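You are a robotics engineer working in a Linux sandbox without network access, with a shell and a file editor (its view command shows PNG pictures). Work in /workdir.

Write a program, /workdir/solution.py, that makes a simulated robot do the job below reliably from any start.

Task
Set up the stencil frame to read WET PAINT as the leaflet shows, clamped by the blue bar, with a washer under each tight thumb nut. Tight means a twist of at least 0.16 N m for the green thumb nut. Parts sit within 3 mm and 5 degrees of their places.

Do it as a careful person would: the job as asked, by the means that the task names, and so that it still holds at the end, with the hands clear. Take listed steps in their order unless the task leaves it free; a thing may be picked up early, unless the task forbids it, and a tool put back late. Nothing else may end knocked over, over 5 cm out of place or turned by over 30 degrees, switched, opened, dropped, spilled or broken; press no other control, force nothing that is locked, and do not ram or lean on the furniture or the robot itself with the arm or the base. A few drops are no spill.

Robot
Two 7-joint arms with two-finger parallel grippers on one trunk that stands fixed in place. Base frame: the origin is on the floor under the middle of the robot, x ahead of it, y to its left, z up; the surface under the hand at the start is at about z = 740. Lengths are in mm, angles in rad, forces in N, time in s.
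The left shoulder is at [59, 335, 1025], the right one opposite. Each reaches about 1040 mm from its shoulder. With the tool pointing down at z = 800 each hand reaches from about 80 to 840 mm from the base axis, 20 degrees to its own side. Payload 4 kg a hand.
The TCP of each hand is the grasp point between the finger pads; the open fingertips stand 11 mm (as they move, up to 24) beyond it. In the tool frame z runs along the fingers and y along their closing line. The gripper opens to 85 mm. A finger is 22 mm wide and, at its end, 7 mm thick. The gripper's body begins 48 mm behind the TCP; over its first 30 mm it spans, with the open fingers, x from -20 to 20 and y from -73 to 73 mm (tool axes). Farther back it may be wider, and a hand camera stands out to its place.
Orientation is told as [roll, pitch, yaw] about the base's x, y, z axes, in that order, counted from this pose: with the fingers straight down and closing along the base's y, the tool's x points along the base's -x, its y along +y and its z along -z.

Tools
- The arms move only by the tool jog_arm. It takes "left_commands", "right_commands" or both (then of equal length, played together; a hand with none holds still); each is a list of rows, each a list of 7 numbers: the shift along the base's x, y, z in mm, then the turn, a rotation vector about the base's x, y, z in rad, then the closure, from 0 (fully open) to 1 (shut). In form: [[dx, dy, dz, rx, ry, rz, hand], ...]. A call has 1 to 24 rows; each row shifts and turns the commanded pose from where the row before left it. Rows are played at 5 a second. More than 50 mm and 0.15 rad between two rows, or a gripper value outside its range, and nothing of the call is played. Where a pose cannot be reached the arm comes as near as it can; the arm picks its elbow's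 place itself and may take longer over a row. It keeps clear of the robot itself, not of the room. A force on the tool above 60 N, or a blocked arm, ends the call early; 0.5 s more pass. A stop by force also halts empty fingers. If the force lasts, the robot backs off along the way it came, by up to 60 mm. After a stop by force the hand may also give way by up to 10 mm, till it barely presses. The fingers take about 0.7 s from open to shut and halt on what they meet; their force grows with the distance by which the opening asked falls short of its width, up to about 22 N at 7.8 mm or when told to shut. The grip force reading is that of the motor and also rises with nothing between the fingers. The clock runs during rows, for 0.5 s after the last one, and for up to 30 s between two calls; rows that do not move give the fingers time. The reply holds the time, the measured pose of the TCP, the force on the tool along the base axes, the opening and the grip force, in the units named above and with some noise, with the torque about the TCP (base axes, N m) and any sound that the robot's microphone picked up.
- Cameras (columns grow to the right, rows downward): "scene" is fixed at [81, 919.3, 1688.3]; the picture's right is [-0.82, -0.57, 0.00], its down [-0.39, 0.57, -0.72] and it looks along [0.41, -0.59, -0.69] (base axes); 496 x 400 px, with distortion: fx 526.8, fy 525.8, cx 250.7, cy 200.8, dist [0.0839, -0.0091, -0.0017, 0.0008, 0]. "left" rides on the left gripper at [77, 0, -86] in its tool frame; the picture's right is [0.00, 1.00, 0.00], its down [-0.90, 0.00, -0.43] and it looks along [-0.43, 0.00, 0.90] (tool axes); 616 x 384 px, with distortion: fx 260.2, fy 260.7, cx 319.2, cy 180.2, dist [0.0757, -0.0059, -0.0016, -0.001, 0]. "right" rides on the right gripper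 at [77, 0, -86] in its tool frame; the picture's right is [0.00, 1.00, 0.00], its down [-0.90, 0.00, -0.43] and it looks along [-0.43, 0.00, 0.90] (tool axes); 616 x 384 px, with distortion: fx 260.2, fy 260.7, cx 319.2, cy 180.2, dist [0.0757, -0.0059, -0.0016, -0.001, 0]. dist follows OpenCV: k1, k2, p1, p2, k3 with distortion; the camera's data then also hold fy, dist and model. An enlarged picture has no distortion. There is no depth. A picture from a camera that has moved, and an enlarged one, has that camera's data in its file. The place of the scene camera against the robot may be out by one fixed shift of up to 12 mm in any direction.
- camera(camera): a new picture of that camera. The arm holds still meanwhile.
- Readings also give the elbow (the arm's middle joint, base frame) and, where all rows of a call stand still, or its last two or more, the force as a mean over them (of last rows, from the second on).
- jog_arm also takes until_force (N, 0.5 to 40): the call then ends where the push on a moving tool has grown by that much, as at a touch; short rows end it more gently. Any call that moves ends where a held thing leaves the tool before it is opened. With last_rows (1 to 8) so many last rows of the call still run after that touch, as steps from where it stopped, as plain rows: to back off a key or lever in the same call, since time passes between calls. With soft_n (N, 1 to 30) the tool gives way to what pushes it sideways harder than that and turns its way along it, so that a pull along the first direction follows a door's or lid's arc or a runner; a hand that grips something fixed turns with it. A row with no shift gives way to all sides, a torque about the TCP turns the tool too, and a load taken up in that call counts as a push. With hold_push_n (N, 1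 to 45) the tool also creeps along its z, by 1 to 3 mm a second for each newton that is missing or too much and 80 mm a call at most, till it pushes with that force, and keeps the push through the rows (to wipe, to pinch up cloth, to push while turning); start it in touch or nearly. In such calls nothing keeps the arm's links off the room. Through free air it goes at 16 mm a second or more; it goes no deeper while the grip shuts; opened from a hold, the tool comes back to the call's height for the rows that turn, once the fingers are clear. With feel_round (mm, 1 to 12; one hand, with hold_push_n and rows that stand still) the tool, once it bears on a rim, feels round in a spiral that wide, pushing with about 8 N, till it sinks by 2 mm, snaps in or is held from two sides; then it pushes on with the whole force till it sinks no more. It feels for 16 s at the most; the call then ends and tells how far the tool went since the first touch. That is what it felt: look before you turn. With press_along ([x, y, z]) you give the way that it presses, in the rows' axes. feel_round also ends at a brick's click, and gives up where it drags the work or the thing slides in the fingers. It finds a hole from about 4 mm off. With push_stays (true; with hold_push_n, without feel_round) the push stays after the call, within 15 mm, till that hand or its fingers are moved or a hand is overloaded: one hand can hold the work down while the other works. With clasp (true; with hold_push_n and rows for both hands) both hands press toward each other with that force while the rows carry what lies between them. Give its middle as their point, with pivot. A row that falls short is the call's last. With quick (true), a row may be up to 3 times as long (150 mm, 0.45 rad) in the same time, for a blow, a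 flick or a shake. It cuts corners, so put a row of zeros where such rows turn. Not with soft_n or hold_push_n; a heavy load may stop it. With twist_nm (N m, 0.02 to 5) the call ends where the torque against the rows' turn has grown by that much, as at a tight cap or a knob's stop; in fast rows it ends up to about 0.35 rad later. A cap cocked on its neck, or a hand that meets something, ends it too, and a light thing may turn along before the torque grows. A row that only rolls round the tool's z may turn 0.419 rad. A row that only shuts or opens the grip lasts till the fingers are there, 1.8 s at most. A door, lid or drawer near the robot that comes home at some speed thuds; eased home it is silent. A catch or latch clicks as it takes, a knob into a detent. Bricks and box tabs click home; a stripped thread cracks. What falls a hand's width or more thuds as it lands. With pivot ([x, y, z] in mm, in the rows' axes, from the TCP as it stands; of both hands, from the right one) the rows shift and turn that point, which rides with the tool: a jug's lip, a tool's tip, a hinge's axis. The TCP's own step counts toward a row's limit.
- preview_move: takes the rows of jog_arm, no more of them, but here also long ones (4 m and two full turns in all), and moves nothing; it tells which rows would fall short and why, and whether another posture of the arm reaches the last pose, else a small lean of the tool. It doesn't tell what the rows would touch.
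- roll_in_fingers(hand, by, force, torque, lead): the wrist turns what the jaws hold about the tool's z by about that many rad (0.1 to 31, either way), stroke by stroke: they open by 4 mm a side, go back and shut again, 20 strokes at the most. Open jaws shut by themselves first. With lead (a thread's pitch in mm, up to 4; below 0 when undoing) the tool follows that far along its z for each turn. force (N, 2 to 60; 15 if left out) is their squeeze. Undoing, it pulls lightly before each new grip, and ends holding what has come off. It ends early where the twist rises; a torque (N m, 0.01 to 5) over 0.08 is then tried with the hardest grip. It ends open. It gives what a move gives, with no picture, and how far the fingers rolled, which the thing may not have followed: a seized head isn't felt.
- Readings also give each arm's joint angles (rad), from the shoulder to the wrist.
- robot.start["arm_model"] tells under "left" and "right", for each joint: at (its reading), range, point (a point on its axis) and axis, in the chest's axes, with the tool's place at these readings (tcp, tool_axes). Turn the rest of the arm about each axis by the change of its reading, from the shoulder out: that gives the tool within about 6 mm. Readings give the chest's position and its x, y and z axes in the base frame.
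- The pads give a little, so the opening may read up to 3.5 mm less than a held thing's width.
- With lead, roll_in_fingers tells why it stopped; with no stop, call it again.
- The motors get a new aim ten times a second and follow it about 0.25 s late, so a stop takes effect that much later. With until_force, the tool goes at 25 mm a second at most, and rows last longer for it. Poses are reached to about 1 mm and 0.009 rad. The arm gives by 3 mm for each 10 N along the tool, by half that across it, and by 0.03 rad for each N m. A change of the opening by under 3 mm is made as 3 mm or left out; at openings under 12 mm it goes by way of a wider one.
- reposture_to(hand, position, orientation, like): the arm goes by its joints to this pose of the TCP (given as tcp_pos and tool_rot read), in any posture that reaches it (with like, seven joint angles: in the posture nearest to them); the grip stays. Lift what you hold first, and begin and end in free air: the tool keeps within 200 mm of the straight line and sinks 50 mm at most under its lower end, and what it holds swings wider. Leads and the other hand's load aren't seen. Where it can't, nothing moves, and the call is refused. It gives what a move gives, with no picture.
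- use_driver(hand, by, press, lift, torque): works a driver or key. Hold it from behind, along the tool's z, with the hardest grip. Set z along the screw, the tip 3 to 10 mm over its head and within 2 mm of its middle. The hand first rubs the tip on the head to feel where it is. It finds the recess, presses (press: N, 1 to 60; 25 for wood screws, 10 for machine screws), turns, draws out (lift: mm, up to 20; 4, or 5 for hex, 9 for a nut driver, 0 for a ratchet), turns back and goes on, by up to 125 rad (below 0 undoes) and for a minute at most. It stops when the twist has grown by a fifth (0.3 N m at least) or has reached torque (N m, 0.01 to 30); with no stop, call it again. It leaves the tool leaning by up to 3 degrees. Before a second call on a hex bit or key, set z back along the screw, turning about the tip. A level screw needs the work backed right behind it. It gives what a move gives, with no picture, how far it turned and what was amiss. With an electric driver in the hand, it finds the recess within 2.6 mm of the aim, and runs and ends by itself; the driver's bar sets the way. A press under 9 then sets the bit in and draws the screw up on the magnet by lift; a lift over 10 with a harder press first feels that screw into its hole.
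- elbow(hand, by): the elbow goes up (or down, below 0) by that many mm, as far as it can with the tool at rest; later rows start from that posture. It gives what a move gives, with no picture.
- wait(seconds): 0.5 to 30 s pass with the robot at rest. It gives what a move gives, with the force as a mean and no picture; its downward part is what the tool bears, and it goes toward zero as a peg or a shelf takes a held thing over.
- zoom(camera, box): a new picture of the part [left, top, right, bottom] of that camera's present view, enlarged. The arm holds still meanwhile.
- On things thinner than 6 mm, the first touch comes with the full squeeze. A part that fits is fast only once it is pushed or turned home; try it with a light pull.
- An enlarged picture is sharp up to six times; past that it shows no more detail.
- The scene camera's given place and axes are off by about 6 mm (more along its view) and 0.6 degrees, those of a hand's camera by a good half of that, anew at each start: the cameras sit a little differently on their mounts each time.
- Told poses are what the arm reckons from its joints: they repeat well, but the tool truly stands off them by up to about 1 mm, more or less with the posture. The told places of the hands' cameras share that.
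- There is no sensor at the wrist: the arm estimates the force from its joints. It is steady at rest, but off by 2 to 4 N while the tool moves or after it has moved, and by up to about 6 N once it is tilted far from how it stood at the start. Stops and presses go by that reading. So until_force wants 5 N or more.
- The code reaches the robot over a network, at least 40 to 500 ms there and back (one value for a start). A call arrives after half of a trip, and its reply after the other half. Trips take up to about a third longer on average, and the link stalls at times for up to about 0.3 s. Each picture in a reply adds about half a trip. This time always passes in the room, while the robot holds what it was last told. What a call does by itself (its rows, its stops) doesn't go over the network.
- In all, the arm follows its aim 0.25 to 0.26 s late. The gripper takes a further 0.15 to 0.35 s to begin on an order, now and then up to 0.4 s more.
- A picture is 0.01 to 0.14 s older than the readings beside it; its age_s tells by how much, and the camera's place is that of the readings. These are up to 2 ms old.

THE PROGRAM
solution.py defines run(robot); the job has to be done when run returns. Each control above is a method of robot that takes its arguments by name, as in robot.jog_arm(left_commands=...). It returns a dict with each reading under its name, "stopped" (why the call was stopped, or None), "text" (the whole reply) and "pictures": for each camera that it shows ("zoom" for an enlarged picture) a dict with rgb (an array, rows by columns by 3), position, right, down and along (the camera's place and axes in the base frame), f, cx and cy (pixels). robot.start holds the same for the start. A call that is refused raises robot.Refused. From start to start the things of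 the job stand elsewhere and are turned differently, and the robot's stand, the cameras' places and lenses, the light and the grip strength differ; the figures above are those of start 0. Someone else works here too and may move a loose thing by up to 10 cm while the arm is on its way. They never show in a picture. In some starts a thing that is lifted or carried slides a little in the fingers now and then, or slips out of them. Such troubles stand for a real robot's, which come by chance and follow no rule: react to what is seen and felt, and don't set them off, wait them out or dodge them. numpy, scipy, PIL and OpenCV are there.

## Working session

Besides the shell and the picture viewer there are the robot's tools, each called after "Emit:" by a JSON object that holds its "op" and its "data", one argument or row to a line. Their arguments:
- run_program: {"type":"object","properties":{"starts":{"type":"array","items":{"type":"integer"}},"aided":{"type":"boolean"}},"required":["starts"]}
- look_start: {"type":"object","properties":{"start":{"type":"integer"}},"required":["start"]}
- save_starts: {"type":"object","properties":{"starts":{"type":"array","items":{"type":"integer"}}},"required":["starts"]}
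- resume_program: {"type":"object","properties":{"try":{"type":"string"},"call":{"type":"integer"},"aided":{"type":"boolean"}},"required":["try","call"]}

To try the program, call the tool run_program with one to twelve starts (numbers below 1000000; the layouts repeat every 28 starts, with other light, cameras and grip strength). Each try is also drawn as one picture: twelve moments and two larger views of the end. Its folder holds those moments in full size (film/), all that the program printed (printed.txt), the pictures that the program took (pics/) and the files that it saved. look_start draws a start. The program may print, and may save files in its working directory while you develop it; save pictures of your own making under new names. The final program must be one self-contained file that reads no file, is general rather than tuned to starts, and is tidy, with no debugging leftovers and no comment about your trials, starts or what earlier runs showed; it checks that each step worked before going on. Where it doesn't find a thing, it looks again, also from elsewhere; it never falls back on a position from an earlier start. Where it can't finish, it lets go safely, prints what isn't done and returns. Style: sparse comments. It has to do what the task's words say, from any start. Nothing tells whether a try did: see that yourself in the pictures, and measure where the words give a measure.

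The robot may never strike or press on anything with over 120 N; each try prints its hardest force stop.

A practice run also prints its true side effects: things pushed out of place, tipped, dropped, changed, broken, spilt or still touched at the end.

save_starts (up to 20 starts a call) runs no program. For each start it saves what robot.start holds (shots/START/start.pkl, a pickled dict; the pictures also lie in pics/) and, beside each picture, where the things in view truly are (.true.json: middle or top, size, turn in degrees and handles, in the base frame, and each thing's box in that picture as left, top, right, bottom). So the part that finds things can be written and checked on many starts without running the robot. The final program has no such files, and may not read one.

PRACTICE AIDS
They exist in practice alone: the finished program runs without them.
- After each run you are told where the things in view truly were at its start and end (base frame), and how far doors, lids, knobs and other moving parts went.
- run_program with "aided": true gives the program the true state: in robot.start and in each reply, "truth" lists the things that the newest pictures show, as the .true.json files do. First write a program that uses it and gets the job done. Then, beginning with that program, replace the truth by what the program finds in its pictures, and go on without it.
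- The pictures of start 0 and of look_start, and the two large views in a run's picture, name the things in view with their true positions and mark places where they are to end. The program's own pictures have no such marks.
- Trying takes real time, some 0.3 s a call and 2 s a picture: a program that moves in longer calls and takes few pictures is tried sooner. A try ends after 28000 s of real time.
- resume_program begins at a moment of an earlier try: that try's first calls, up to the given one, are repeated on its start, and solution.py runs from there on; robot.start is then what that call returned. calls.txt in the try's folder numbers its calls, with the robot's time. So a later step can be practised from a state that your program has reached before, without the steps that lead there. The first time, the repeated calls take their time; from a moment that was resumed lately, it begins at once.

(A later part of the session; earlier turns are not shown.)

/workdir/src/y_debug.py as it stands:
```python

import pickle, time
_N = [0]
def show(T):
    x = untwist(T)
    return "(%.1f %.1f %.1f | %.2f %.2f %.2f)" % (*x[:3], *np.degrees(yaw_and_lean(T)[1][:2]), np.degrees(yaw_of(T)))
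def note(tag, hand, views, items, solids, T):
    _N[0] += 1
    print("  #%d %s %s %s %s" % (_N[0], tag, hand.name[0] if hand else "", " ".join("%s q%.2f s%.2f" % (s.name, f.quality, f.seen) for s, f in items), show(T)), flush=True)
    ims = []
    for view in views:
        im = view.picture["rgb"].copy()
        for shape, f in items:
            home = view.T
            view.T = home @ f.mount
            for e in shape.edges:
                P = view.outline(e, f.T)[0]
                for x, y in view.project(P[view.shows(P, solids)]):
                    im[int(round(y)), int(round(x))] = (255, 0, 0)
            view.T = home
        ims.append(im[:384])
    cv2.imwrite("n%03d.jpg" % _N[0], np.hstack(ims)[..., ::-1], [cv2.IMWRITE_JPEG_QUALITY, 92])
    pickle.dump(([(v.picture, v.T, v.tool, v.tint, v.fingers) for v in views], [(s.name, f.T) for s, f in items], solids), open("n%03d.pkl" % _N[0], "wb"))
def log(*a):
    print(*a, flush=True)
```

```bash
cd /workdir && cat mk.sh && wc -l src/*.py && cat src/a_core.py src/b_shapes.py
```

```text
cd /workdir; cat src/[a-f]_*.py src/y_debug.py > solution.py; python -m py_compile solution.py
  106 src/a_core.py
  139 src/b_shapes.py
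  263 src/c_view.py
  114 src/d_hand.py
  250 src/e_bench.py
  343 src/f_job.py
   25 src/y_debug.py
 1240 total
"""Set up the stencil frame to read WET PAINT, clamp it, and tighten both thumb nuts."""
from collections import namedtuple
from itertools import product

import cv2
import numpy as np
from scipy.ndimage import maximum_filter, minimum_filter
from scipy.spatial.distance import cdist
from scipy.spatial.transform import Rotation

PI = np.pi
UP = np.array([0.0, 0.0, 1.0])
inv = np.linalg.inv
norm = np.linalg.norm


class Trouble(Exception):
    """A step did not work; the caller looks again and retries."""


class Dropped(Trouble):
    """The held part has left the fingers."""


class Gone(Trouble):
    """The part doesn't show where it was last seen."""


class FrameLost(Trouble):
    """The frame doesn't show where it is expected."""


# ---------------------------------------------------------------- poses

def pose(place=(0, 0, 0), yaw=0.0, lean=(0, 0, 0)):
    T = np.eye(4)
    T[:3, :3] = (Rotation.from_rotvec(np.array(lean, float)) * Rotation.from_euler("z", yaw)).as_matrix()
    T[:3, 3] = place
    return T


DOWN = np.diag([-1.0, 1.0, -1.0, 1.0])
CAMERA = pose((77, 0, -86), PI / 2, (0, -np.radians(25.5), 0))


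def tool(place, yaw=0.0, lean=(0, 0, 0)):
    return pose(place, yaw, lean) @ DOWN


def apply(T, points):
    return np.asarray(points, float) @ T[:3, :3].T + T[:3, 3]


def shifted(T, by):
    return pose(by) @ T


def raised(T, by):
    return shifted(T, (0, 0, by))


def twist(x):
    return pose(x[:3], 0.0, x[3:6])


def untwist(T):
    return np.r_[T[:3, 3], Rotation.from_matrix(T[:3, :3]).as_rotvec()]


def tilt_of(T):
    return np.arccos(np.clip(T[2, 2], -1, 1))


def yaw_and_lean(T):
    axis = np.cross(UP, T[:3, 2])
    lean = axis / max(norm(axis), 1e-9) * tilt_of(T)
    level = Rotation.from_rotvec(-lean).as_matrix() @ T[:3, :3]
    return np.arctan2(level[1, 0], level[0, 0]), lean


def yaw_of(T):
    return yaw_and_lean(T)[0]


def bearing(vector):
    return np.arctan2(vector[1], vector[0])


def apart(A, B):
    return norm(A[:2, 3] - B[:2, 3])


def grid(*axes):
    return np.stack(np.meshgrid(*axes, indexing="ij"), -1).reshape(-1, len(axes)).astype(float)


def unit(vectors):
    return vectors / np.maximum(norm(vectors, axis=-1, keepdims=True), 1e-9)


def box_gap(points, T, box):
    """How far each point lies outside the box; below zero inside it."""
    local = apply(inv(T), points)
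    out = np.maximum(np.array(box[0]) - local, local - np.array(box[1]))
    return norm(np.maximum(out, 0), axis=-1) + np.minimum(out.max(-1), 0)


# ---------------------------------------------------------------- shapes of the parts

BENCH = 740.0
FRAME_TOP, PIN_TOP, STUD_TOP = 11.0, 19.0, 43.0
PITCH, PIN_V, STUD_U, STUD_V, LIP_V = 37.0, 31.0, 190.0, 18.0, -37.0
TEXT = "WET PAINT"
STROKES = {
    "W": [[(-10.3, 4), (-5.2, -22), (0, -1.5), (5.2, -22), (10.3, 4)]],
    "E": [[(-7.4, 4), (-7.4, -22)], [(-1.5, 4), (7.6, 4)], [(-1.5, -9), (4.6, -9)], [(-1.5, -22), (7.6, -22)]],
    "T": [[(-9, 4), (9, 4)], [(0, 4), (0, -22)]],
    "P": [[(-6.5, 4), (-6.5, -22)], [(0, 4.2), (5, 3.2), (8.5, -1), (8.5, -5), (5, -9.5), (0, -10.6)]],
    "A": [[(-9.5, -22), (0, 4)], [(4, -4), (9.8, -22)], [(0, -14.2), (7, -14.2)]],
    "I": [[(-4.6, 4), (4.6, 4)], [(0, 4), (0, -22)], [(-4.6, -22), (4.6, -22)]],
    "N": [[(-7.7, -22), (-7.7, 4), (7.9, -22), (7.9, 4)]],
    " ": [],
}

# An edge row holds a point and the normals of the two faces that meet there.
Edges = namedtuple("Edges", "rows colour sign behind", defaults=(1, ()))
Shape = namedtuple("Shape", "name edges boxes level")


def line(corners, pitch, gap=1.5):
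    """Points and outward normals along a line that has the material on its left."""
    rows = []
    for a, b in zip(np.array(corners[:-1], float), np.array(corners[1:], float)):
        length, way = norm(b - a), unit(b - a)
        steps = np.linspace(gap, length - gap, max(2, round(length / pitch)))
        rows += [[*(a + s * way), way[1], -way[0]] for s in steps]
    return np.array(rows)


def oblong(u0, v0, u1, v1, pitch, gap=1.5):
    return line([(u0, v0), (u1, v0), (u1, v1), (u0, v1), (u0, v0)], pitch, gap)


def circle(u, v, radius, count):
    """A negative radius makes a hole."""
    angles = (np.arange(count) + 0.5) * 2 * PI / count
    normals = np.c_[np.cos(angles), np.sin(angles)]
    return np.c_[(u, v) + radius * normals, normals]


def brim(rim, z, facing=1):
    one = np.ones((len(rim), 1))
    return np.hstack([rim[:, :2], z * one, facing * one * UP, rim[:, 2:], 0 * one])


def walls(rim, low, high):
    return np.vstack([brim(rim, low, -1), brim(rim, high)])


def face(rim, z):
    """The outline of a top face, which counts from every side."""
    rows = brim(rim, z)
    rows[:, 6:] = 0.01 * rows[:, 6:] - UP
    return rows


def post(u, v, radius, heights):
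    rim = circle(u, v, radius, 16)
    before, after = (np.c_[unit(rim[:, 2:] + np.roll(rim[:, 2:], k, 0)), np.zeros(16)] for k in (1, -1))
    return np.vstack([np.c_[rim[:, :2], np.full(16, z), before, after] for z in heights])


def frame_shape(free_slots=range(9)):
    window = oblong(-166, -28, 166, 10, 6, 3) * (1, 1, -1, -1)
    ends = np.vstack([line([(206, -46), (206, 46)], 3, 9), line([(-206, 46), (-206, -46)], 3, 9)])
    edges = [Edges(face(np.vstack([oblong(-206, -46, 206, 46, 6, 9), ends, window]), FRAME_TOP), "light")]
    pins = [(PITCH * (slot - 4) + side, PIN_V, 2.5) for slot in free_slots for side in (-10, 10)]
    if pins:
        rows = [np.vstack([brim(circle(*pin, 16), FRAME_TOP, -1), post(*pin, FRAME_TOP + np.r_[1:4])]) for pin in pins]
        edges.append(Edges(np.vstack(rows), "light", -1))
    studs = [((u - 3, STUD_V - 3, 0), (u + 3, STUD_V + 3, STUD_TOP)) for u in (-STUD_U, STUD_U)]
    row_of_pins = ((-161, PIN_V - 2.5, 0), (161, PIN_V + 2.5, PIN_TOP))
    return Shape("frame", edges, [((-206, -46, 0), (206, 46, FRAME_TOP)), row_of_pins, *studs], FRAME_TOP)


PLATE, LIP = ((-18, -36, 0), (18, 38, 2)), ((-18, -38, 0), (18, -36, 16))
STENCIL = Shape("stencil", [
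    Edges(walls(np.vstack([line([(18, -36), (18, 38), (-18, 38), (-18, -36)], 2.5),
                           circle(-10, PIN_V, -3, 10), circle(10, PIN_V, -3, 10)]), 0, 2), "yellow", 1, [LIP]),
    Edges(np.vstack([walls(line([(-18, -38), (18, -38)], 2.5), 0, 16), brim(line([(18, -36), (-18, -36)], 2.5), 16),
                     [[18 * u, LIP_V + v, z, u, 0, 0, 0, v, 0] for u, v, z in product((-1, 1), (-1, 1), (5, 9, 13))]]),
          "yellow", 1, [PLATE]),
], [PLATE, LIP], 2.0)

BAR = Shape("bar", [
    Edges(walls(np.vstack([line([(-202, -7.5), (202, -7.5)], 4), line([(202, -7.5), (202, 7.5)], 1.2),
                           line([(202, 7.5), (-202, 7.5)], 4), line([(-202, 7.5), (-202, -7.5)], 1.2)]), 0, 12),
          "blue"),
    Edges(face(np.vstack([circle(u, 0, -4.2, 16) for u in (-STUD_U, STUD_U)]), 12), "light"),
], [((-202, -7.5, 0), (202, 7.5, 12))], 6.0)

WASHER = Shape("washer", [
    Edges(walls(np.vstack([circle(0, 0, 10, 48), circle(0, 0, -3.4, 20)]), 0.3, 1.8), "any"),
], [((-10, -10, 0), (10, 10, 2))], 2.0)

RIDGE, UNDER_WASHER = ((-4, -17, 0), (4, 17, 16)), ((-10, -10, 16), (10, 10, 18))
REST = Shape("rest", [
    Edges(walls(oblong(-20, -20, 20, 20, 2.5, 2), 0, 6), "wood", 1, [RIDGE, UNDER_WASHER]),
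    Edges(face(oblong(-4, -17, 4, 17, 1.5), 16), "any", 1, [UNDER_WASHER]),
], [((-20, -20, 0), (20, 20, 6)), RIDGE], 6.0)

NUT = Shape("nut", [
    Edges(np.vstack([walls(circle(0, 0, 12.8, 40), 6.4, 15.4), post(0, 0, 13, (9, 13))]), "green"),
    Edges(face(circle(0, 0, -3.1, 16), 16), "light"),
], [((-13, -13, 0), (13, 13, 16))], 16.0)


def tip_reach(opening):
    return np.interp(opening, [0, 12, 26, 42, 85], [24.0, 24.4, 23.8, 22.2, 10.7])


def finger_boxes(opening):
    """Pad, finger and links of both sides, in the tool frame."""
    inner, tip = opening / 2, tip_reach(opening)
    sizes = [(11.2, 7.5, 38, 0), (8, 15.5, 60, 10), (13, 34, 80, 40), (15, 46, 100, 56), (20, 64, 125, 72)]
    return [((-x, min(side * inner, side * (inner + y)), tip - back), (x, max(side * inner, side * (inner + y)), tip - front))
            for side in (-1, 1) for x, y, back, front in sizes]


def box_points(box, pitch=25.0):
    return grid(*[np.linspace(a, b, int((b - a) / pitch) + 2) for a, b in zip(*box)])


def finger_points(opening):
    pad, finger, _, _, _, other_pad, other_finger, _, _, _ = finger_boxes(opening)
    return np.vstack([box_points(box, 7.0) for box in (pad, finger, other_pad, other_finger)])


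def hand_points(opening):
    """The outside of fingers, links, camera and wrist, in the tool frame."""
    links = [(x, side * (y + opening / 4), z) for x, side, (y, z) in
             product((-14, 14), (-1, 1), ((12, 24), (20, 10), (32, -18), (46, -42), (62, -62), (62, -100)))]
    wrist = [np.c_[circle(0, 0, 46, 12)[:, :2], np.full(12, z)] for z in range(-100, -360, -35)]
    return np.vstack([links, box_points(((50, -24, -120), (100, 24, -82))), *wrist])
```

```bash
cd /workdir && cat src/c_view.py src/d_hand.py
```

```text
# ---------------------------------------------------------------- seeing

Fit = namedtuple("Fit", "T quality seen mount")


def blocked(eye, points, solids, margin):
    """Whether the line of sight through each point meets one of the boxes."""
    hit = np.zeros(len(points), bool)
    for T, (low, high) in solids:
        back = inv(T)
        start = apply(back, eye)
        way = apply(back, points) - start + 1e-9
        a, b = (np.array(low) - margin - start) / way, (np.array(high) + margin - start) / way
        hit |= np.maximum(np.minimum(a, b).max(1), 0) < np.maximum(a, b).min(1)
    return hit


class View:
    def __init__(self, picture, hand):
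        self.picture, self.tint, self.f = picture, hand.tint, picture["f"]
        self.size = np.array(picture["rgb"].shape[1::-1])
        told = np.eye(4)
        left, _, right = np.linalg.svd(np.array([picture["right"], picture["down"], picture["along"]], float).T)
        told[:3, :3], told[:3, 3] = left @ right, picture["position"]
        self.tool, self.T = told @ inv(CAMERA), told @ hand.mount
        self.fingers = [(self.tool, box) for box in finger_boxes(hand.width)]
        self.margin = 0.9 if hand.calibrated else 6.0
        self.layers = {}

    def project(self, points, T=None):
        local = apply(inv(self.T if T is None else T), points)
        depth = np.maximum(local[..., 2], 1.0)
        x, y = np.clip(local[..., 0] / depth, -2.5, 2.5), np.clip(local[..., 1] / depth, -2.5, 2.5)
        if "dist" in self.picture:
            k1, k2, p1, p2, k3 = self.picture["dist"]
            r2 = np.minimum(x * x + y * y, 4.0)
            grow = 1 + r2 * (k1 + r2 * (k2 + r2 * k3))
            x, y = (x * grow + 2 * p1 * x * y + p2 * (r2 + 2 * x * x),
                    y * grow + 2 * p2 * x * y + p1 * (r2 + 2 * y * y))
        return np.stack([self.picture["cx"] - 0.5 + self.f * x,
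                         self.picture["cy"] - 0.5 + self.picture.get("fy", self.f) * y], -1)

    def shows(self, points, solids=(), border=4):
        pixels = self.project(points)
        shown = ((pixels > border) & (pixels < self.size - 1 - border)).all(1)
        shown &= apply(inv(self.T), points)[:, 2] > 20
        shown[shown] = ~(blocked(self.T[:3, 3], points[shown], self.fingers, self.margin)
                         | blocked(self.T[:3, 3], points[shown], solids, 1.2))
        return shown

    def layer(self, colour):
        """A picture in which the colour stands about one above the bench."""
        if colour not in self.layers:
            rgb = cv2.GaussianBlur((self.picture["rgb"] / self.tint).astype(np.float32), (0, 0), 0.7)
            total = rgb.sum(2) + 20
            r, g, b = np.moveaxis(rgb / total[..., None], 2, 0)
            light = 2 * total / cv2.GaussianBlur(total, (0, 0), 12)
            if colour == "any":
                layer = np.dstack([1.5 * light, 14 * (r - g), 14 * (g - b)])
            elif colour in ("light", "total"):
                layer = light if colour == "light" else total
            else:
                layer = np.clip({"yellow": (r + g - 2 * b) / 0.7, "wood": (r - 1.5 * g + 0.5 * b) / 0.08, "blue": (b - r) / 0.22,
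                                 "green": (g - np.maximum(r, b)) / 0.13}[colour], 0, 1)
            self.layers[colour] = layer.astype(np.float32)
        return self.layers[colour]

    def sample(self, colour, pixels):
        pixels = pixels.astype(np.float32)
        values = cv2.remap(self.layer(colour), pixels[..., 0], pixels[..., 1], cv2.INTER_LINEAR,
                           borderMode=cv2.BORDER_REPLICATE)
        return np.atleast_3d(values)

    def plan(self, colour, centre, half, step, solids=()):
        """The layer redrawn from above on the level of centre, and where it is valid."""
        marks = step * np.arange(-half, half + 1)
        points = centre + grid(marks, marks, [0])
        size = (len(marks), len(marks))
        return self.sample(colour, self.project(points).reshape(*size, 2)), self.shows(points, solids).reshape(size)

    def outline(self, edges, T):
        """The edge points that bound the part from this side: places, tangents and outward directions."""
        points, first, second = np.split(edges.rows, 3, axis=1)
        eye = apply(inv(T), self.T[:3, 3])
        keep = (((eye - points) * first).sum(1) > 0) != (((eye - points) * second).sum(1) > 0)
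        keep &= ~blocked(eye, points, [(np.eye(4), box) for box in edges.behind], 0.4)
        turned = unit(np.stack([np.cross(first, second), first + second])[:, keep]) @ T[:3, :3].T
        return apply(T, points[keep]), turned[0], turned[1]

    def trace(self, edges, T, reach, solids):
        """Look across each expected edge for the real one."""
        points, along, outward = self.outline(edges, T)
        shown = self.shows(points, solids)
        if not shown.any():
            return np.zeros((0, 9)), len(points)
        points, along, outward = points[shown], along[shown], outward[shown]
        pixels = self.project(points)
        normals = unit(self.project(points + 0.2 * along) - pixels)[:, ::-1] * (1, -1)
        normals *= np.sign(((self.project(points + 0.2 * outward) - pixels) * normals).sum(1))[:, None]
        scale = self.f / apply(inv(self.T), points)[:, 2]
        step = np.maximum(reach * scale / 8, 0.5)
        marks = np.arange(-11, 12)
        across = self.sample(edges.colour, pixels[:, None] + (step[:, None] * marks)[..., None] * normals[:, None])
        drop = (across[:, :-4] + across[:, 1:-3] - across[:, 3:-1] - across[:, 4:]) / 2
        drop = norm(drop, axis=2) if edges.colour == "any" else edges.sign * drop[..., 0]
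        before, peak, after = drop[:, :-2], drop[:, 1:-1], drop[:, 2:]
        appeal = np.where((peak >= before) & (peak >= after), np.tanh(2 * peak), 0) * np.exp(-(marks[3:-3] / 9) ** 2)
        best = np.arange(len(points)), appeal.argmax(1)
        bend = np.minimum(before[best] - 2 * peak[best] + after[best], -1e-6)
        offset = (best[1] - 8 + np.clip((before[best] - after[best]) / (2 * bend), -0.5, 0.5)) * step
        found = (appeal[best] > 0) & (peak[best] > 0.13)
        return np.c_[apply(inv(T), points), pixels + offset[:, None] * normals, normals, scale, found], len(shown)


def fit(shape, views, T, spread, reaches=(4, 2.5, 1.5, 1.0), solids=(), about=np.eye(4)):
    """Move the shape onto the edges seen. The spread allows for three shifts and three turns in the axes of
    about, which are told in the shape's own; six more are for the camera's mount."""
    spread = np.r_[spread, 0.25]
    x, homes = np.zeros(len(spread)), [view.T for view in views]

    def placed(x):
        return T @ about @ twist(x) @ inv(about), twist(x[6:]) if len(x) > 7 else np.eye(4)

    def misses(x):
        at, mount = placed(x)
        gaps = [(view.project(apply(at, rows[:, :3]), home @ mount) - rows[:, 3:5]) * rows[:, 5:7]
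                for view, home, rows in zip(views, homes, traced)]
        return np.vstack(gaps).sum(1) + x[-1]  # blur makes a part look a little fatter or thinner

    for reach in reaches:
        at, mount = placed(x)
        traced, expected = [], 0
        for view, home in zip(views, homes):
            view.T = home @ mount
            traces = [view.trace(edges, at, reach, solids) for edges in shape.edges]
            view.T = home
            traced.append(np.vstack([rows for rows, _ in traces]))
            expected += sum(count for _, count in traces)
        scale, found = np.vstack(traced)[:, 7:].T
        if found.sum() < 8:
            return Fit(T, 0.0, 0.0, np.eye(4))
        noise = np.maximum(0.4, 0.12 * scale)
        slope = np.array([misses(x + 1e-3 * way) for way in np.diag(spread)]).T
        miss = misses(x)
        slope, change = (slope - miss[:, None]) / 1e-3, np.zeros(len(x))
        for width in (1.0, 0.5, 0.3, 0.2, 0.2):
            left = (miss + slope @ change) / np.maximum(2 * noise, width * reach * scale)
            weight = found / noise ** 2 / (1 + left ** 2) ** 2 * min(1.0, 100 * len(views) / found.sum())
            change = -np.linalg.solve(slope.T @ (weight[:, None] * slope) + np.eye(len(x)),
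                                      slope.T @ (weight * miss) + x / spread)
        x += change * spread
    close = (found > 0) & (abs(misses(x)) < np.maximum(1.0, 0.5 * scale))
    at, mount = placed(x)
    return Fit(at, close.mean(), len(close) / expected, mount)


def search(shape, view, centre, radius, step, yaws, solids=()):
    """Try the shape lying flat at each place and yaw near centre; returns the best poses with their scores."""
    level = np.array(centre, float) + shape.level * UP
    eye, outlines = view.T[:3, 3], []

    def flat(points):
        return (eye + (points - eye) * (level[2] - eye[2]) / (points[:, 2:] - eye[2]) - level)[:, :2]

    for yaw, edges in product(yaws, shape.edges):
        points, along, outward = view.outline(edges, pose(centre, yaw))
        normals = unit(flat(points + 0.2 * along) - flat(points))[:, ::-1] * (1, -1)
        normals *= edges.sign * np.sign(((flat(points + 0.2 * outward) - flat(points)) * normals).sum(1))[:, None]
        ways = np.round(bearing(normals.T) * 8 / PI).astype(int) % 16
        outlines.append((edges.colour, np.round(flat(points) / step).astype(int), ways))
    span = int(radius / step)
    rim = min(max(abs(cells).max(initial=0) for _, cells, _ in outlines), 150)
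    strength = {}
    for colour in {edges.colour for edges in shape.edges}:
        plan, valid = view.plan(colour, level, span + rim, step, solids)
        dx, dy = np.gradient(np.atleast_3d(cv2.GaussianBlur(plan, (0, 0), 0.8)), axis=(0, 1))
        for way in range(16):
            drop = -4 * (dx * np.cos(way * PI / 8) + dy * np.sin(way * PI / 8))
            drop *= (drop ** 2 / (16 * (dx ** 2 + dy ** 2) + 1e-6)) ** 2
            drop = norm(drop, axis=2) if colour == "any" else drop[..., 0]
            strength[colour, way] = (np.tanh(1.5 * drop) * valid).astype(np.float32)
    scores = np.zeros((len(yaws), 2 * span + 1, 2 * span + 1), np.float32)
    for k, score in enumerate(scores):
        groups = outlines[k * len(shape.edges):(k + 1) * len(shape.edges)]
        for colour, cells, ways in groups:
            for (i, j), way in zip(np.clip(cells, -rim, rim) + rim, ways):
                score += strength[colour, way][i:i + 2 * span + 1, j:j + 2 * span + 1]
        score /= max(1, sum(len(ways) for _, _, ways in groups))
    best, top = scores.argmax(0), scores.max(0)
    peaks = sorted(zip(*np.nonzero((top == maximum_filter(top, int(30 / step))) & (top > 0.15))), key=lambda c: -top[c])
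    return [(top[i, j], pose(centre + step * np.array([i - span, j - span, 0]), yaws[best[i, j]])) for i, j in peaks[:6]]


class Chart:
    """One wide view redrawn as a map of the bench."""
    XS, YS = np.arange(160, 940, 4.0), np.arange(-640, 720, 4.0)

    def __init__(self, view, frame):
        points = grid(self.XS, self.YS, [BENCH])
        self.view, self.pixels = view, view.project(points).reshape(len(self.XS), -1, 2)
        self.shown = view.shows(points).reshape(len(self.XS), -1)
        on_frame = blocked(view.T[:3, 3], points, [(frame, ((-206, -46, 0), (206, 46, FRAME_TOP)))], 5)
        total, yellow = self.colour("total"), self.colour("yellow")
        level = np.median(total[self.shown & (self.XS < 720)[:, None] & (abs(self.YS) < 500)])
        white = self.shown & ~on_frame.reshape(self.shown.shape) & (total > 1.35 * level) & (yellow < 0.25)
        count, labels, stats, _ = cv2.connectedComponentsWithStats(white.astype(np.uint8), connectivity=4)
        paper = np.zeros(white.shape, np.uint8)
        for k in range(1, count):
            if stats[k, cv2.CC_STAT_AREA] > 250 and stats[k, cv2.CC_STAT_TOP] + stats[k, cv2.CC_STAT_HEIGHT] > len(self.XS) - 30:
                cv2.fillConvexPoly(paper, cv2.convexHull(cv2.findNonZero((labels == k).astype(np.uint8))), 1)
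        self.paper = paper > 0

    def colour(self, name):
        return self.view.sample(name, self.pixels)[..., 0]

    def patches(self, colour, size):
        mask = (self.colour(colour) > 0.6) & self.shown & ~self.paper
        heat = cv2.GaussianBlur(mask.astype(np.float32), (0, 0), size / 12)
        peaks = np.argwhere((heat == maximum_filter(heat, size // 4)) & (heat > 0.4))
        return [np.array([self.XS[i], self.YS[j], BENCH]) for i, j in peaks]


class Leaflets:
    """The leaflets as slopes that rise from the near edge of the paper."""
    HEIGHT, RUN = 268.0, 0.5

    def __init__(self, charts):
        votes = sum(np.where(chart.paper, 1.0, -1.0) * chart.shown for chart in charts)
        paper = cv2.morphologyEx((votes > 0).astype(np.uint8), cv2.MORPH_OPEN, np.ones((3, 5), np.uint8))
        front = np.where(paper.any(0), Chart.XS[paper.argmax(0)], np.inf)
        self.front = np.where(front < minimum_filter(front, 31) + 17, front, np.inf)
        solid = (Chart.XS[:, None] >= self.front).astype(np.uint8)
        outside, inside = (cv2.distanceTransform(mask, cv2.DIST_L2, 5) for mask in (1 - solid, solid))
        self.gaps = np.minimum(4 * (outside - inside) - 2, 500)

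    def gap(self, points):
        height = points[:, 2] - BENCH
        i = np.clip((points[:, 0] - self.RUN * height - Chart.XS[0]) / 4 + 0.5, 0, len(Chart.XS) - 1).astype(int)
        j = np.clip((points[:, 1] - Chart.YS[0]) / 4 + 0.5, 0, len(Chart.YS) - 1).astype(int)
        return np.maximum(0.9 * self.gaps[i, j], height - self.HEIGHT).min()


def read_letter(view, T, solids=()):
    """The letter cut out of a stencil, or None where it can't be told."""
    us, vs = np.arange(-15, 15, 0.5), np.arange(-27, 9, 0.5)
    points = apply(T, grid(us, vs, [1]))
    shown = view.shows(points, [(T, LIP), *solids]).reshape(len(us), -1)
    if shown.mean() < 0.55:
        return None
    yellow = view.sample("yellow", view.project(points).reshape(len(us), -1, 2))[..., 0][shown]
    cut = 1 - yellow / max(np.percentile(yellow, 75), 0.3)
    if (cut > 0.35).mean() < 0.02:
        return " "
    likeness = {}
    for letter in set(TEXT) - {" "}:
        drawn = np.zeros(shown.shape, np.uint8)
        for stroke in STROKES[letter]:
            cv2.polylines(drawn, [np.round((np.array(stroke) + (15, 27)) * 2).astype(np.int32)[:, ::-1].copy()], False, 255, 7)
        likeness[letter] = np.corrcoef(cv2.GaussianBlur(drawn, (0, 0), 1.5)[shown], cut)[0, 1]
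    second, first = sorted(likeness, key=likeness.get)[-2:]
    return first if likeness[first] > 0.6 and likeness[first] > likeness[second] + 0.05 else None


# ---------------------------------------------------------------- arms

class Hand:
    def __init__(self, robot, name):
        self.robot, self.name = robot, name
        self.side = 1 if name == "left" else -1
        self.mount, self.tint, self.calibrated = np.eye(4), np.ones(3), False
        self.frame = self.view = None  # the stencil frame's pose as this hand reckons it, and its last picture
        self.part = self.grip = self.held_width = None
        self.opening = 0.0
        self.read(robot.start)
        joints = np.array(robot.start["arm_model"][name]["point"])
        self.shoulder = joints[1] + robot.start["chest position"]
        self.span = norm(joints[3] - joints[1]) + norm(joints[5] - joints[3])
        self.wrist = norm(joints[5] - robot.start["arm_model"][name]["tcp"])

    def read(self, reply):
        self.T = np.eye(4)
        self.T[:3, :3] = Rotation.from_euler("xyz", reply[self.name + "_tool_rot"]).as_matrix()
        self.T[:3, 3] = reply[self.name + "_tcp_pos"]
        self.T = self.T @ DOWN
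        self.width = reply[self.name + "_gripper_width"]
        self.roll = PI - reply[self.name + "_joint angles"][6]
        return reply["stopped"]

    def angles(self, T):
        """Yaw, on the branch that the wrist can take; lean; and how far the wrist is rolled from its stop."""
        yaw, lean = yaw_and_lean(T @ DOWN)
        heading = bearing(apply(T, (0, 0, -self.wrist)) - self.shoulder)
        roll = self.side * (yaw - heading) % (2 * PI)
        if T is self.T:
            roll += 2 * PI * np.round((self.roll - roll) / (2 * PI))
        return heading + self.side * roll, lean, roll

    def reaches(self, T, spare=14.0):
        stretch = norm(apply(T, (0, 0, -self.wrist)) - self.shoulder)
        return 280 < stretch < self.span - spare and 0.3 < self.angles(T)[2] < 2 * PI - 0.45

    def upright(self, place, roll, lean=(0, 0, 0)):
        return tool(place, bearing(np.array(place) - self.shoulder) + self.side * roll, lean)

    def path(self, start, goal, step=40.0, turn=0.14):
        (yaw0, lean0, _), (yaw1, lean1, _) = self.angles(start), self.angles(goal)
        shift = goal[:3, 3] - start[:3, 3]
        count = int(max(norm(shift) / step, np.hypot(yaw1 - yaw0, norm(lean0) + norm(lean1)) / turn
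                        if abs(yaw1 - yaw0) > turn else np.hypot(yaw1 - yaw0, norm(lean1 - lean0)) / turn)) + 1
        way = []
        for s in np.linspace(0, 1, count + 1):
            yaw, first, last = yaw0 + s * (yaw1 - yaw0), lean0, lean1
            if self.part:  # the lean turns along, which keeps the part level
                first, last = apply(pose(yaw=yaw - yaw0), lean0), apply(pose(yaw=yaw - yaw1), lean1)
            way.append(tool(start[:3, 3] + s * shift, yaw, first + s * (last - first)))
        return way

    def jog(self, steps, **options):
        """Play steps of six numbers; True if they ended at a touch that was asked for."""
        rows = [[*map(float, step), float(1 - self.opening / 85)] for step in steps]
        for first in range(0, len(rows), 24):
            stop = self.read(self.robot.jog_arm(**{self.name + "_commands": rows[first:first + 24]}, **options))
            if self.part and not 0.5 < self.width / self.held_width < 2.5:
                self.part.T = self.T @ self.grip
                raise Dropped("the %s has left the fingers" % self.part.name)
            if stop and "as much as was asked" in stop:
                return True
            if stop and "left the tool" not in stop:
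                raise Trouble(stop)
            if stop:
                break
        return False

    def move(self, goal, step=40.0, turn=0.14, **options):
        for _ in range(3):
            way = self.path(self.T, goal, step, turn)
            steps = [np.r_[b[:3, 3] - a[:3, 3], untwist(b @ inv(a))[3:]] for a, b in zip(way, way[1:])]
            if self.jog(steps + [np.zeros(6)], **options):
                return True
            miss = untwist(inv(goal) @ self.T)
            if norm(miss[:3]) < 4 and norm(miss[3:]) < 0.03:
                return False
        raise Trouble("the %s arm can't reach the pose" % self.name)

    def settle(self, goal, points=((0, 0, 0),), within=0.4, tries=8):
        """Work against the joints' dead band till the given tool points stand where the goal has them."""
        for _ in range(tries):
            miss = apply(goal, points) - apply(self.T, points)
            if norm(miss[:, :2], axis=1).max() < within and abs(miss[:, 2]).max() < 3 * within:
                return
            turn = untwist(goal @ inv(self.T))[3:]
            lever = apply(self.T, points).mean(0) - self.T[:3, 3]
            gain = 0.55 if abs(miss).max() < 2.5 else 0.85
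            self.jog([gain * np.r_[miss.mean(0) - np.cross(turn, lever), turn]])
            within *= 1.07

    def rise(self, by):
        self.jog([np.r_[0, 0, by / 3, 0, 0, 0]] * 3)

    def open(self, width):
        self.part, self.opening = None, width
        self.jog([np.zeros(6)])

    def look(self):
        self.view = View(self.robot.camera(camera=self.name)["pictures"][self.name], self)
        self.T = self.view.tool
        return self.view

    def zoom(self, middle, radius):
        """Enlarge the part of the last view round this point."""
        pixels, size = self.view.project(middle + radius * grid([-1, 1], [-1, 1], [0])), self.view.size
        half = size / 2 * np.clip((np.ptp(pixels, axis=0) / size).max(), 1 / 6, 1)
        centre = np.clip(self.view.project(middle), half, size - half)
        box = [int(round(v)) for v in np.r_[centre - half, centre + half]]
        return View(self.robot.zoom(camera=self.name, box=box)["pictures"]["zoom"], self)
```

```bash
cd /workdir && cat src/e_bench.py
```

```text
# ---------------------------------------------------------------- knowing the bench

CRUISE = BENCH + STUD_TOP + 9
ALL_YAWS = np.radians(np.arange(0, 360, 5.0))
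FLAT = [3, 3, 0.4, 0.004, 0.004, 0.08]
LOOSE = [4, 4, 6, 0.12, 0.12, 0.1]
NEEDED = [*TEXT, "bar", "washer", "washer", "nut", "nut"]


class Part:
    def __init__(self, shape, T, key=None, rest=None):
        self.shape, self.T, self.rest = shape, T, rest
        self.key = shape.name if key is None else key
        self.name = shape.name if key is None else "%s stencil" % (key.strip() or "blank")
        self.seat = None  # its pose in the frame, once it is there

    def solids(self):
        own = [(self.T, box) for box in self.shape.boxes]
        return own if self.rest is None or self.seat is not None else own + [(self.rest, box) for box in REST.boxes]


class Bench:
    """Where the frame, the parts and the leaflets are, and how the hands get about among them."""

    def __init__(self, robot):
        self.robot = robot
        self.hands = [Hand(robot, "left"), Hand(robot, "right")]
        self.parts, self.charts, self.leaflets = [], [], None

    def other(self, hand):
        return self.hands[hand is self.hands[0]]

    def solids(self, but=None):
        return [solid for part in self.parts if part is not but for solid in part.solids()]

    def seated(self, shape):
        return [part for part in self.parts if part.shape is shape and part.seat is not None]

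    # -------- getting about

    def headroom(self, hand, T):
        """The gap between the leaflets and the hand with its load."""
        points = hand_points(hand.opening)
        if hand.part:
            points = np.vstack([points] + [apply(hand.grip, box_points(box)) for box in hand.part.shape.boxes])
        return self.leaflets.gap(apply(T, points)) if self.leaflets else np.inf

    def park(self, hand):
        home = hand.upright((330, 430 * hand.side, 1040), PI / 2)
        if apart(hand.T, home) > 20:
            self.fly(hand, home)

    def travel(self, hand, goal):
        self.park(self.other(hand))
        self.fly(hand, goal)

    def fly(self, hand, goal):
        """Go above everything on the bench, backing off from the leaflets where the straight way is tight."""
        points = finger_points(max(hand.opening, hand.width))
        if hand.part:
            points = np.vstack([points] + [apply(hand.grip, box_points(box)) for box in hand.part.shape.boxes])
        long_load = hand.part and hand.part.shape is BAR
        lifts = [max(0, CRUISE + (12 if long_load else 0) - apply(T, points)[:, 2].min()) for T in (hand.T, goal)]
        if lifts[0] > 2:
            hand.move(raised(hand.T, lifts[0]), step=20)
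        stops = [raised(goal, lifts[1])]
        gaps = [self.headroom(hand, T) for T in hand.path(hand.T, stops[0])]
        if min(gaps) < min(20, gaps[0] - 1, gaps[-1] - 1):
            limit = self.leaflets.front.min() - 115
            stops = [shifted(T, (min(0, limit - T[0, 3]), 0, 0)) for T in (hand.T, stops[0])] + stops
        for stop in stops + [goal]:
            if norm(untwist(inv(stop) @ hand.T) * [1, 1, 1, 100, 100, 100]) > 3:
                hand.move(stop, *((25, 0.08) if long_load else ()))

    def vantage(self, place, aim, hands=None, spin=None, beside=None):
        """A hand, and a pose for it that has the place at the given point of its tool frame."""
        options = []
        for hand, roll, lean, side in product(hands or self.hands, np.arange(0.5, 5.8, 0.4), (0, 0.25, 0.5), (-1, 1)):
            out = unit((place - hand.shoulder) * (1, 1, 0))
            T = hand.upright(place, roll, lean * np.cross(out, UP)) @ pose(-np.array(aim) * (1, side, 1))
            if not hand.reaches(T, 25) or self.headroom(hand, T) < 25:
                continue
            if beside is not None and cdist(apply(T, hand_points(0)), apply(beside, hand_points(15))).min() < 70:
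                continue
            cost = 4 * lean + apart(T, hand.T) / 150 + abs(roll - (hand.roll if spin is None else spin))
            options.append((cost, hand, T))
        if not options:
            raise Trouble("no pose to look from")
        return min(options, key=lambda option: option[0])[1:]

    # -------- the frame

    def frame_edges(self):
        filled = [round(part.seat[0, 3] / PITCH) + 4 for part in self.seated(STENCIL)]
        return frame_shape([slot for slot in range(len(TEXT)) if slot not in filled])

    def frame_moved(self, hand, T):
        """Take up a new measure of the frame for both hands and for all that sits in it."""
        shift = T @ inv(hand.frame)
        for each in self.hands:
            if each.frame is not None:
                each.frame = pose((*apply(shift, each.frame[:3, 3])[:2], BENCH), yaw_of(shift @ each.frame))
        for part in self.parts:
            if part.seat is not None:
                part.T = T @ part.seat

    def see_frame(self, hand, views, solids=()):
        """The frame's pose in close views of it."""
        shape, best = self.frame_edges(), None
        solids = [solid for part in self.parts if part.seat is not None for solid in part.solids()] + list(solids)
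        for shift in (0, -4, 4):
            found = fit(shape, views, hand.frame @ pose((shift, 0, 0)), [3, 3, 1.2, 0.006, 0.006, 0.015],
                        (5, 3, 2, 1.2, 1), solids, pose(apply(inv(hand.frame), hand.T[:3, 3]) * (1, 0, 0)))
            if best is None or found.quality > best.quality + 0.02:
                best = found
        note("frame", hand, views, [(shape, best)], solids, inv(hand.frame) @ best.T)
        if best.quality < 0.6:
            raise FrameLost("the frame isn't where it was")
        self.frame_moved(hand, best.T)
        return best.T

    def find_frame(self, hand):
        """Search for the frame from one high place after another."""
        shape = frame_shape([])
        known = next((each.frame for each in (hand, self.other(hand)) if each.frame is not None), None)
        places = [(440, 100 * hand.side), (560, 100 * hand.side), (440, 330 * hand.side), (440, -80 * hand.side), (330, 0)]
        yaws = np.radians(np.arange(0, 360, 2.0))
        if known is not None:
            places.insert(0, (min(known[0, 3] - 70, 540), hand.side * max(hand.side * known[1, 3], -110)))
            yaws = yaw_of(known) + np.radians(np.arange(-60, 60, 2.0))
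        for x, y in places:
            self.travel(hand, hand.upright((x, y, 1010), 0.5))
            view = hand.look()
            if not hand.calibrated:
                colour = np.median(view.picture["rgb"][:200, 100:520].reshape(-1, 3), axis=0)
                hand.tint = view.tint = colour / colour.mean()
            for _, T in search(shape, view, (x + 80, y, BENCH), 330, 4.0, yaws, self.solids())[:2]:
                found = fit(shape, [view], T, [8, 8, 0.5 if hand.calibrated else 6, 0.005, 0.005, 0.03],
                            (10, 7, 4, 2.5, 2), self.solids())
                note("find frame", hand, [view], [(shape, found)], (), found.T)
                if found.quality > 0.75 and found.seen > 0.3:
                    return found.T
        raise Trouble("the stencil frame is nowhere to be seen")

    def calibrate(self, hand):
        """Find how the camera sits on the hand, from views of the frame with the wrist rolled."""
        for _ in range(3):
            frame = self.find_frame(hand)
            spots = apply(frame, [(u, 0, 0) for u in (-150, 150)])
            spot = spots[norm(spots - hand.shoulder, axis=1).argmin()]
            views = [hand.view]
            for roll in (0.6, 2.2, 3.8, 5.4):
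                self.travel(hand, hand.upright((*spot[:2], 890), roll))
                views.append(hand.look())
            frame[2, 3] = BENCH
            found = fit(frame_shape(), views, frame, [8, 8, 0.3, 0.005, 0.005, 0.03, 5, 5, 5, 0.01, 0.01, 0.01],
                        (14, 10, 7, 4, 2.5, 1.5, 1, 1))
            note("calibrate", hand, views, [(frame_shape(), found)], (), found.mount)
            if found.quality > 0.75:
                hand.mount, hand.calibrated = found.mount, True
                hand.frame = pose((*found.T[:2, 3], BENCH), yaw_of(found.T))
                return
        raise Trouble("the %s camera can't be checked against the frame" % hand.name)

    # -------- the parts

    def examine(self, hand, shape, place, radius, yaws=ALL_YAWS):
        """The part of this shape near the place in the hand's last view, or None."""
        view, first = hand.view, REST if shape is WASHER else shape
        solids = [solid for part in self.parts if part.seat is not None for solid in part.solids()]
        yaws = [0.0] if shape is NUT else yaws
        for score, T in search(first, view, place, radius, 1.5, yaws, solids)[:1]:
            if score < 0.33:
                continue
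            close = view
            if shape is not STENCIL or norm(view.T[:3, 3] - T[:3, 3]) > 240:
                close = hand.zoom(T[:3, 3] + 8 * UP, 55 if shape is STENCIL else 35)
            if shape is WASHER:
                T = max(search(REST, close, T[:3, 3], 5, 0.8, yaw_of(T) + grid([0, PI / 2], ALL_YAWS[:5] / 2 - 0.09).sum(1))
                        or [(0, T)], key=lambda option: option[0])[1]
            found = fit(first, [close], T, FLAT, solids=solids)
            note("examine %.2f" % score, hand, [close], [(first, found)], solids, found.T)
            if found.quality < 0.6 or found.seen < 0.5:
                continue
            if shape is STENCIL:
                letter = read_letter(close, found.T, solids)
                return None if letter is None else Part(shape, found.T, letter)
            if shape is NUT:
                return Part(shape, found.T)
            for _, T in search(WASHER, close, found.T[:3, 3] + 16 * UP, 9, 0.5, [yaw_of(found.T)])[:1]:
                washer = fit(WASHER, [close], T, [2, 2, 0.4, 0.004, 0.004, 0.001], (1.5, 1, 0.7))
                if washer.quality > 0.75:
                    return Part(WASHER, washer.T, rest=found.T)
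        return None

    def examine_bar(self, view, place, radius):
        for _, T in search(BAR, view, place, radius, 4.0, np.radians(np.arange(0, 180, 1.5)))[:1]:
            for _, T in search(BAR, view, T[:3, 3], 30, 2.0, yaw_of(T) + np.radians(np.arange(-2, 2.1, 0.5)))[:1]:
                found = fit(BAR, [view], T, [8, 3, 0.4, 0.004, 0.002, 0.03], (8, 5, 3, 2))
                note("bar", None, [view], [(BAR, found)], (), found.T)
                if found.quality > 0.7 and found.seen > 0.6:
                    return Part(BAR, found.T)
        return None

    def record(self, part):
        self.parts = [known for known in self.parts if known.seat is not None
                      or not (part.shape is known.shape and (part.shape is BAR or apart(known.T, part.T) < 20))] + [part]

    def missing(self):
        keys = [part.key for part in self.parts]
        return [key for key in set(NEEDED) if keys.count(key) < NEEDED.count(key)]

    def scan(self, hand):
        """Take a wide view and record the parts in it that aren't known yet."""
        chart = Chart(hand.look(), hand.frame)
        self.charts.append(chart)
        self.leaflets = Leaflets(self.charts)
        for shape, colour, size in ((STENCIL, "yellow", 36), (WASHER, "wood", 28), (NUT, "green", 24)):
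            for place in chart.patches(colour, size):
                if (norm(place - hand.frame[:3, 3]) < 560
                        and not any(box_gap(place + 2 * UP, *solid) < 9 for solid in self.solids())):
                    part = self.examine(hand, shape, place, 30)
                    if part:
                        self.record(part)
        if "bar" in self.missing():
            part = self.examine_bar(chart.view, np.r_[hand.T[:2, 3], BENCH], 300)
            if part:
                self.record(part)

    def survey(self, hand, offset=0.0):
        for y in ((380, 100) if hand.side > 0 else (-230,)):
            for x, lean in ((380, 0.0), (560, -0.3))[::1 if y > 0 and y < 300 else -1]:
                self.travel(hand, hand.upright((x - abs(offset) / 2, y + offset, 1030), 0.4 + abs(offset) / 200, (0, lean, 0)))
                self.scan(hand)

    def hunt(self, key, near):
        """Look for a part, first round the place where it last was, then all over the bench."""
        for spin in (None, 1.0, 4.2) if near is not None else ():
            hand, T = self.vantage(np.r_[near[:2], BENCH], (15, 0, 200), spin=spin)
            hand.opening = 0.0
            self.travel(hand, T)
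            self.scan(hand)
            if key not in self.missing():
                return
        for offset, hand in product((80, -80), self.hands):
            self.survey(hand, offset)
            if key not in self.missing():
                return
```

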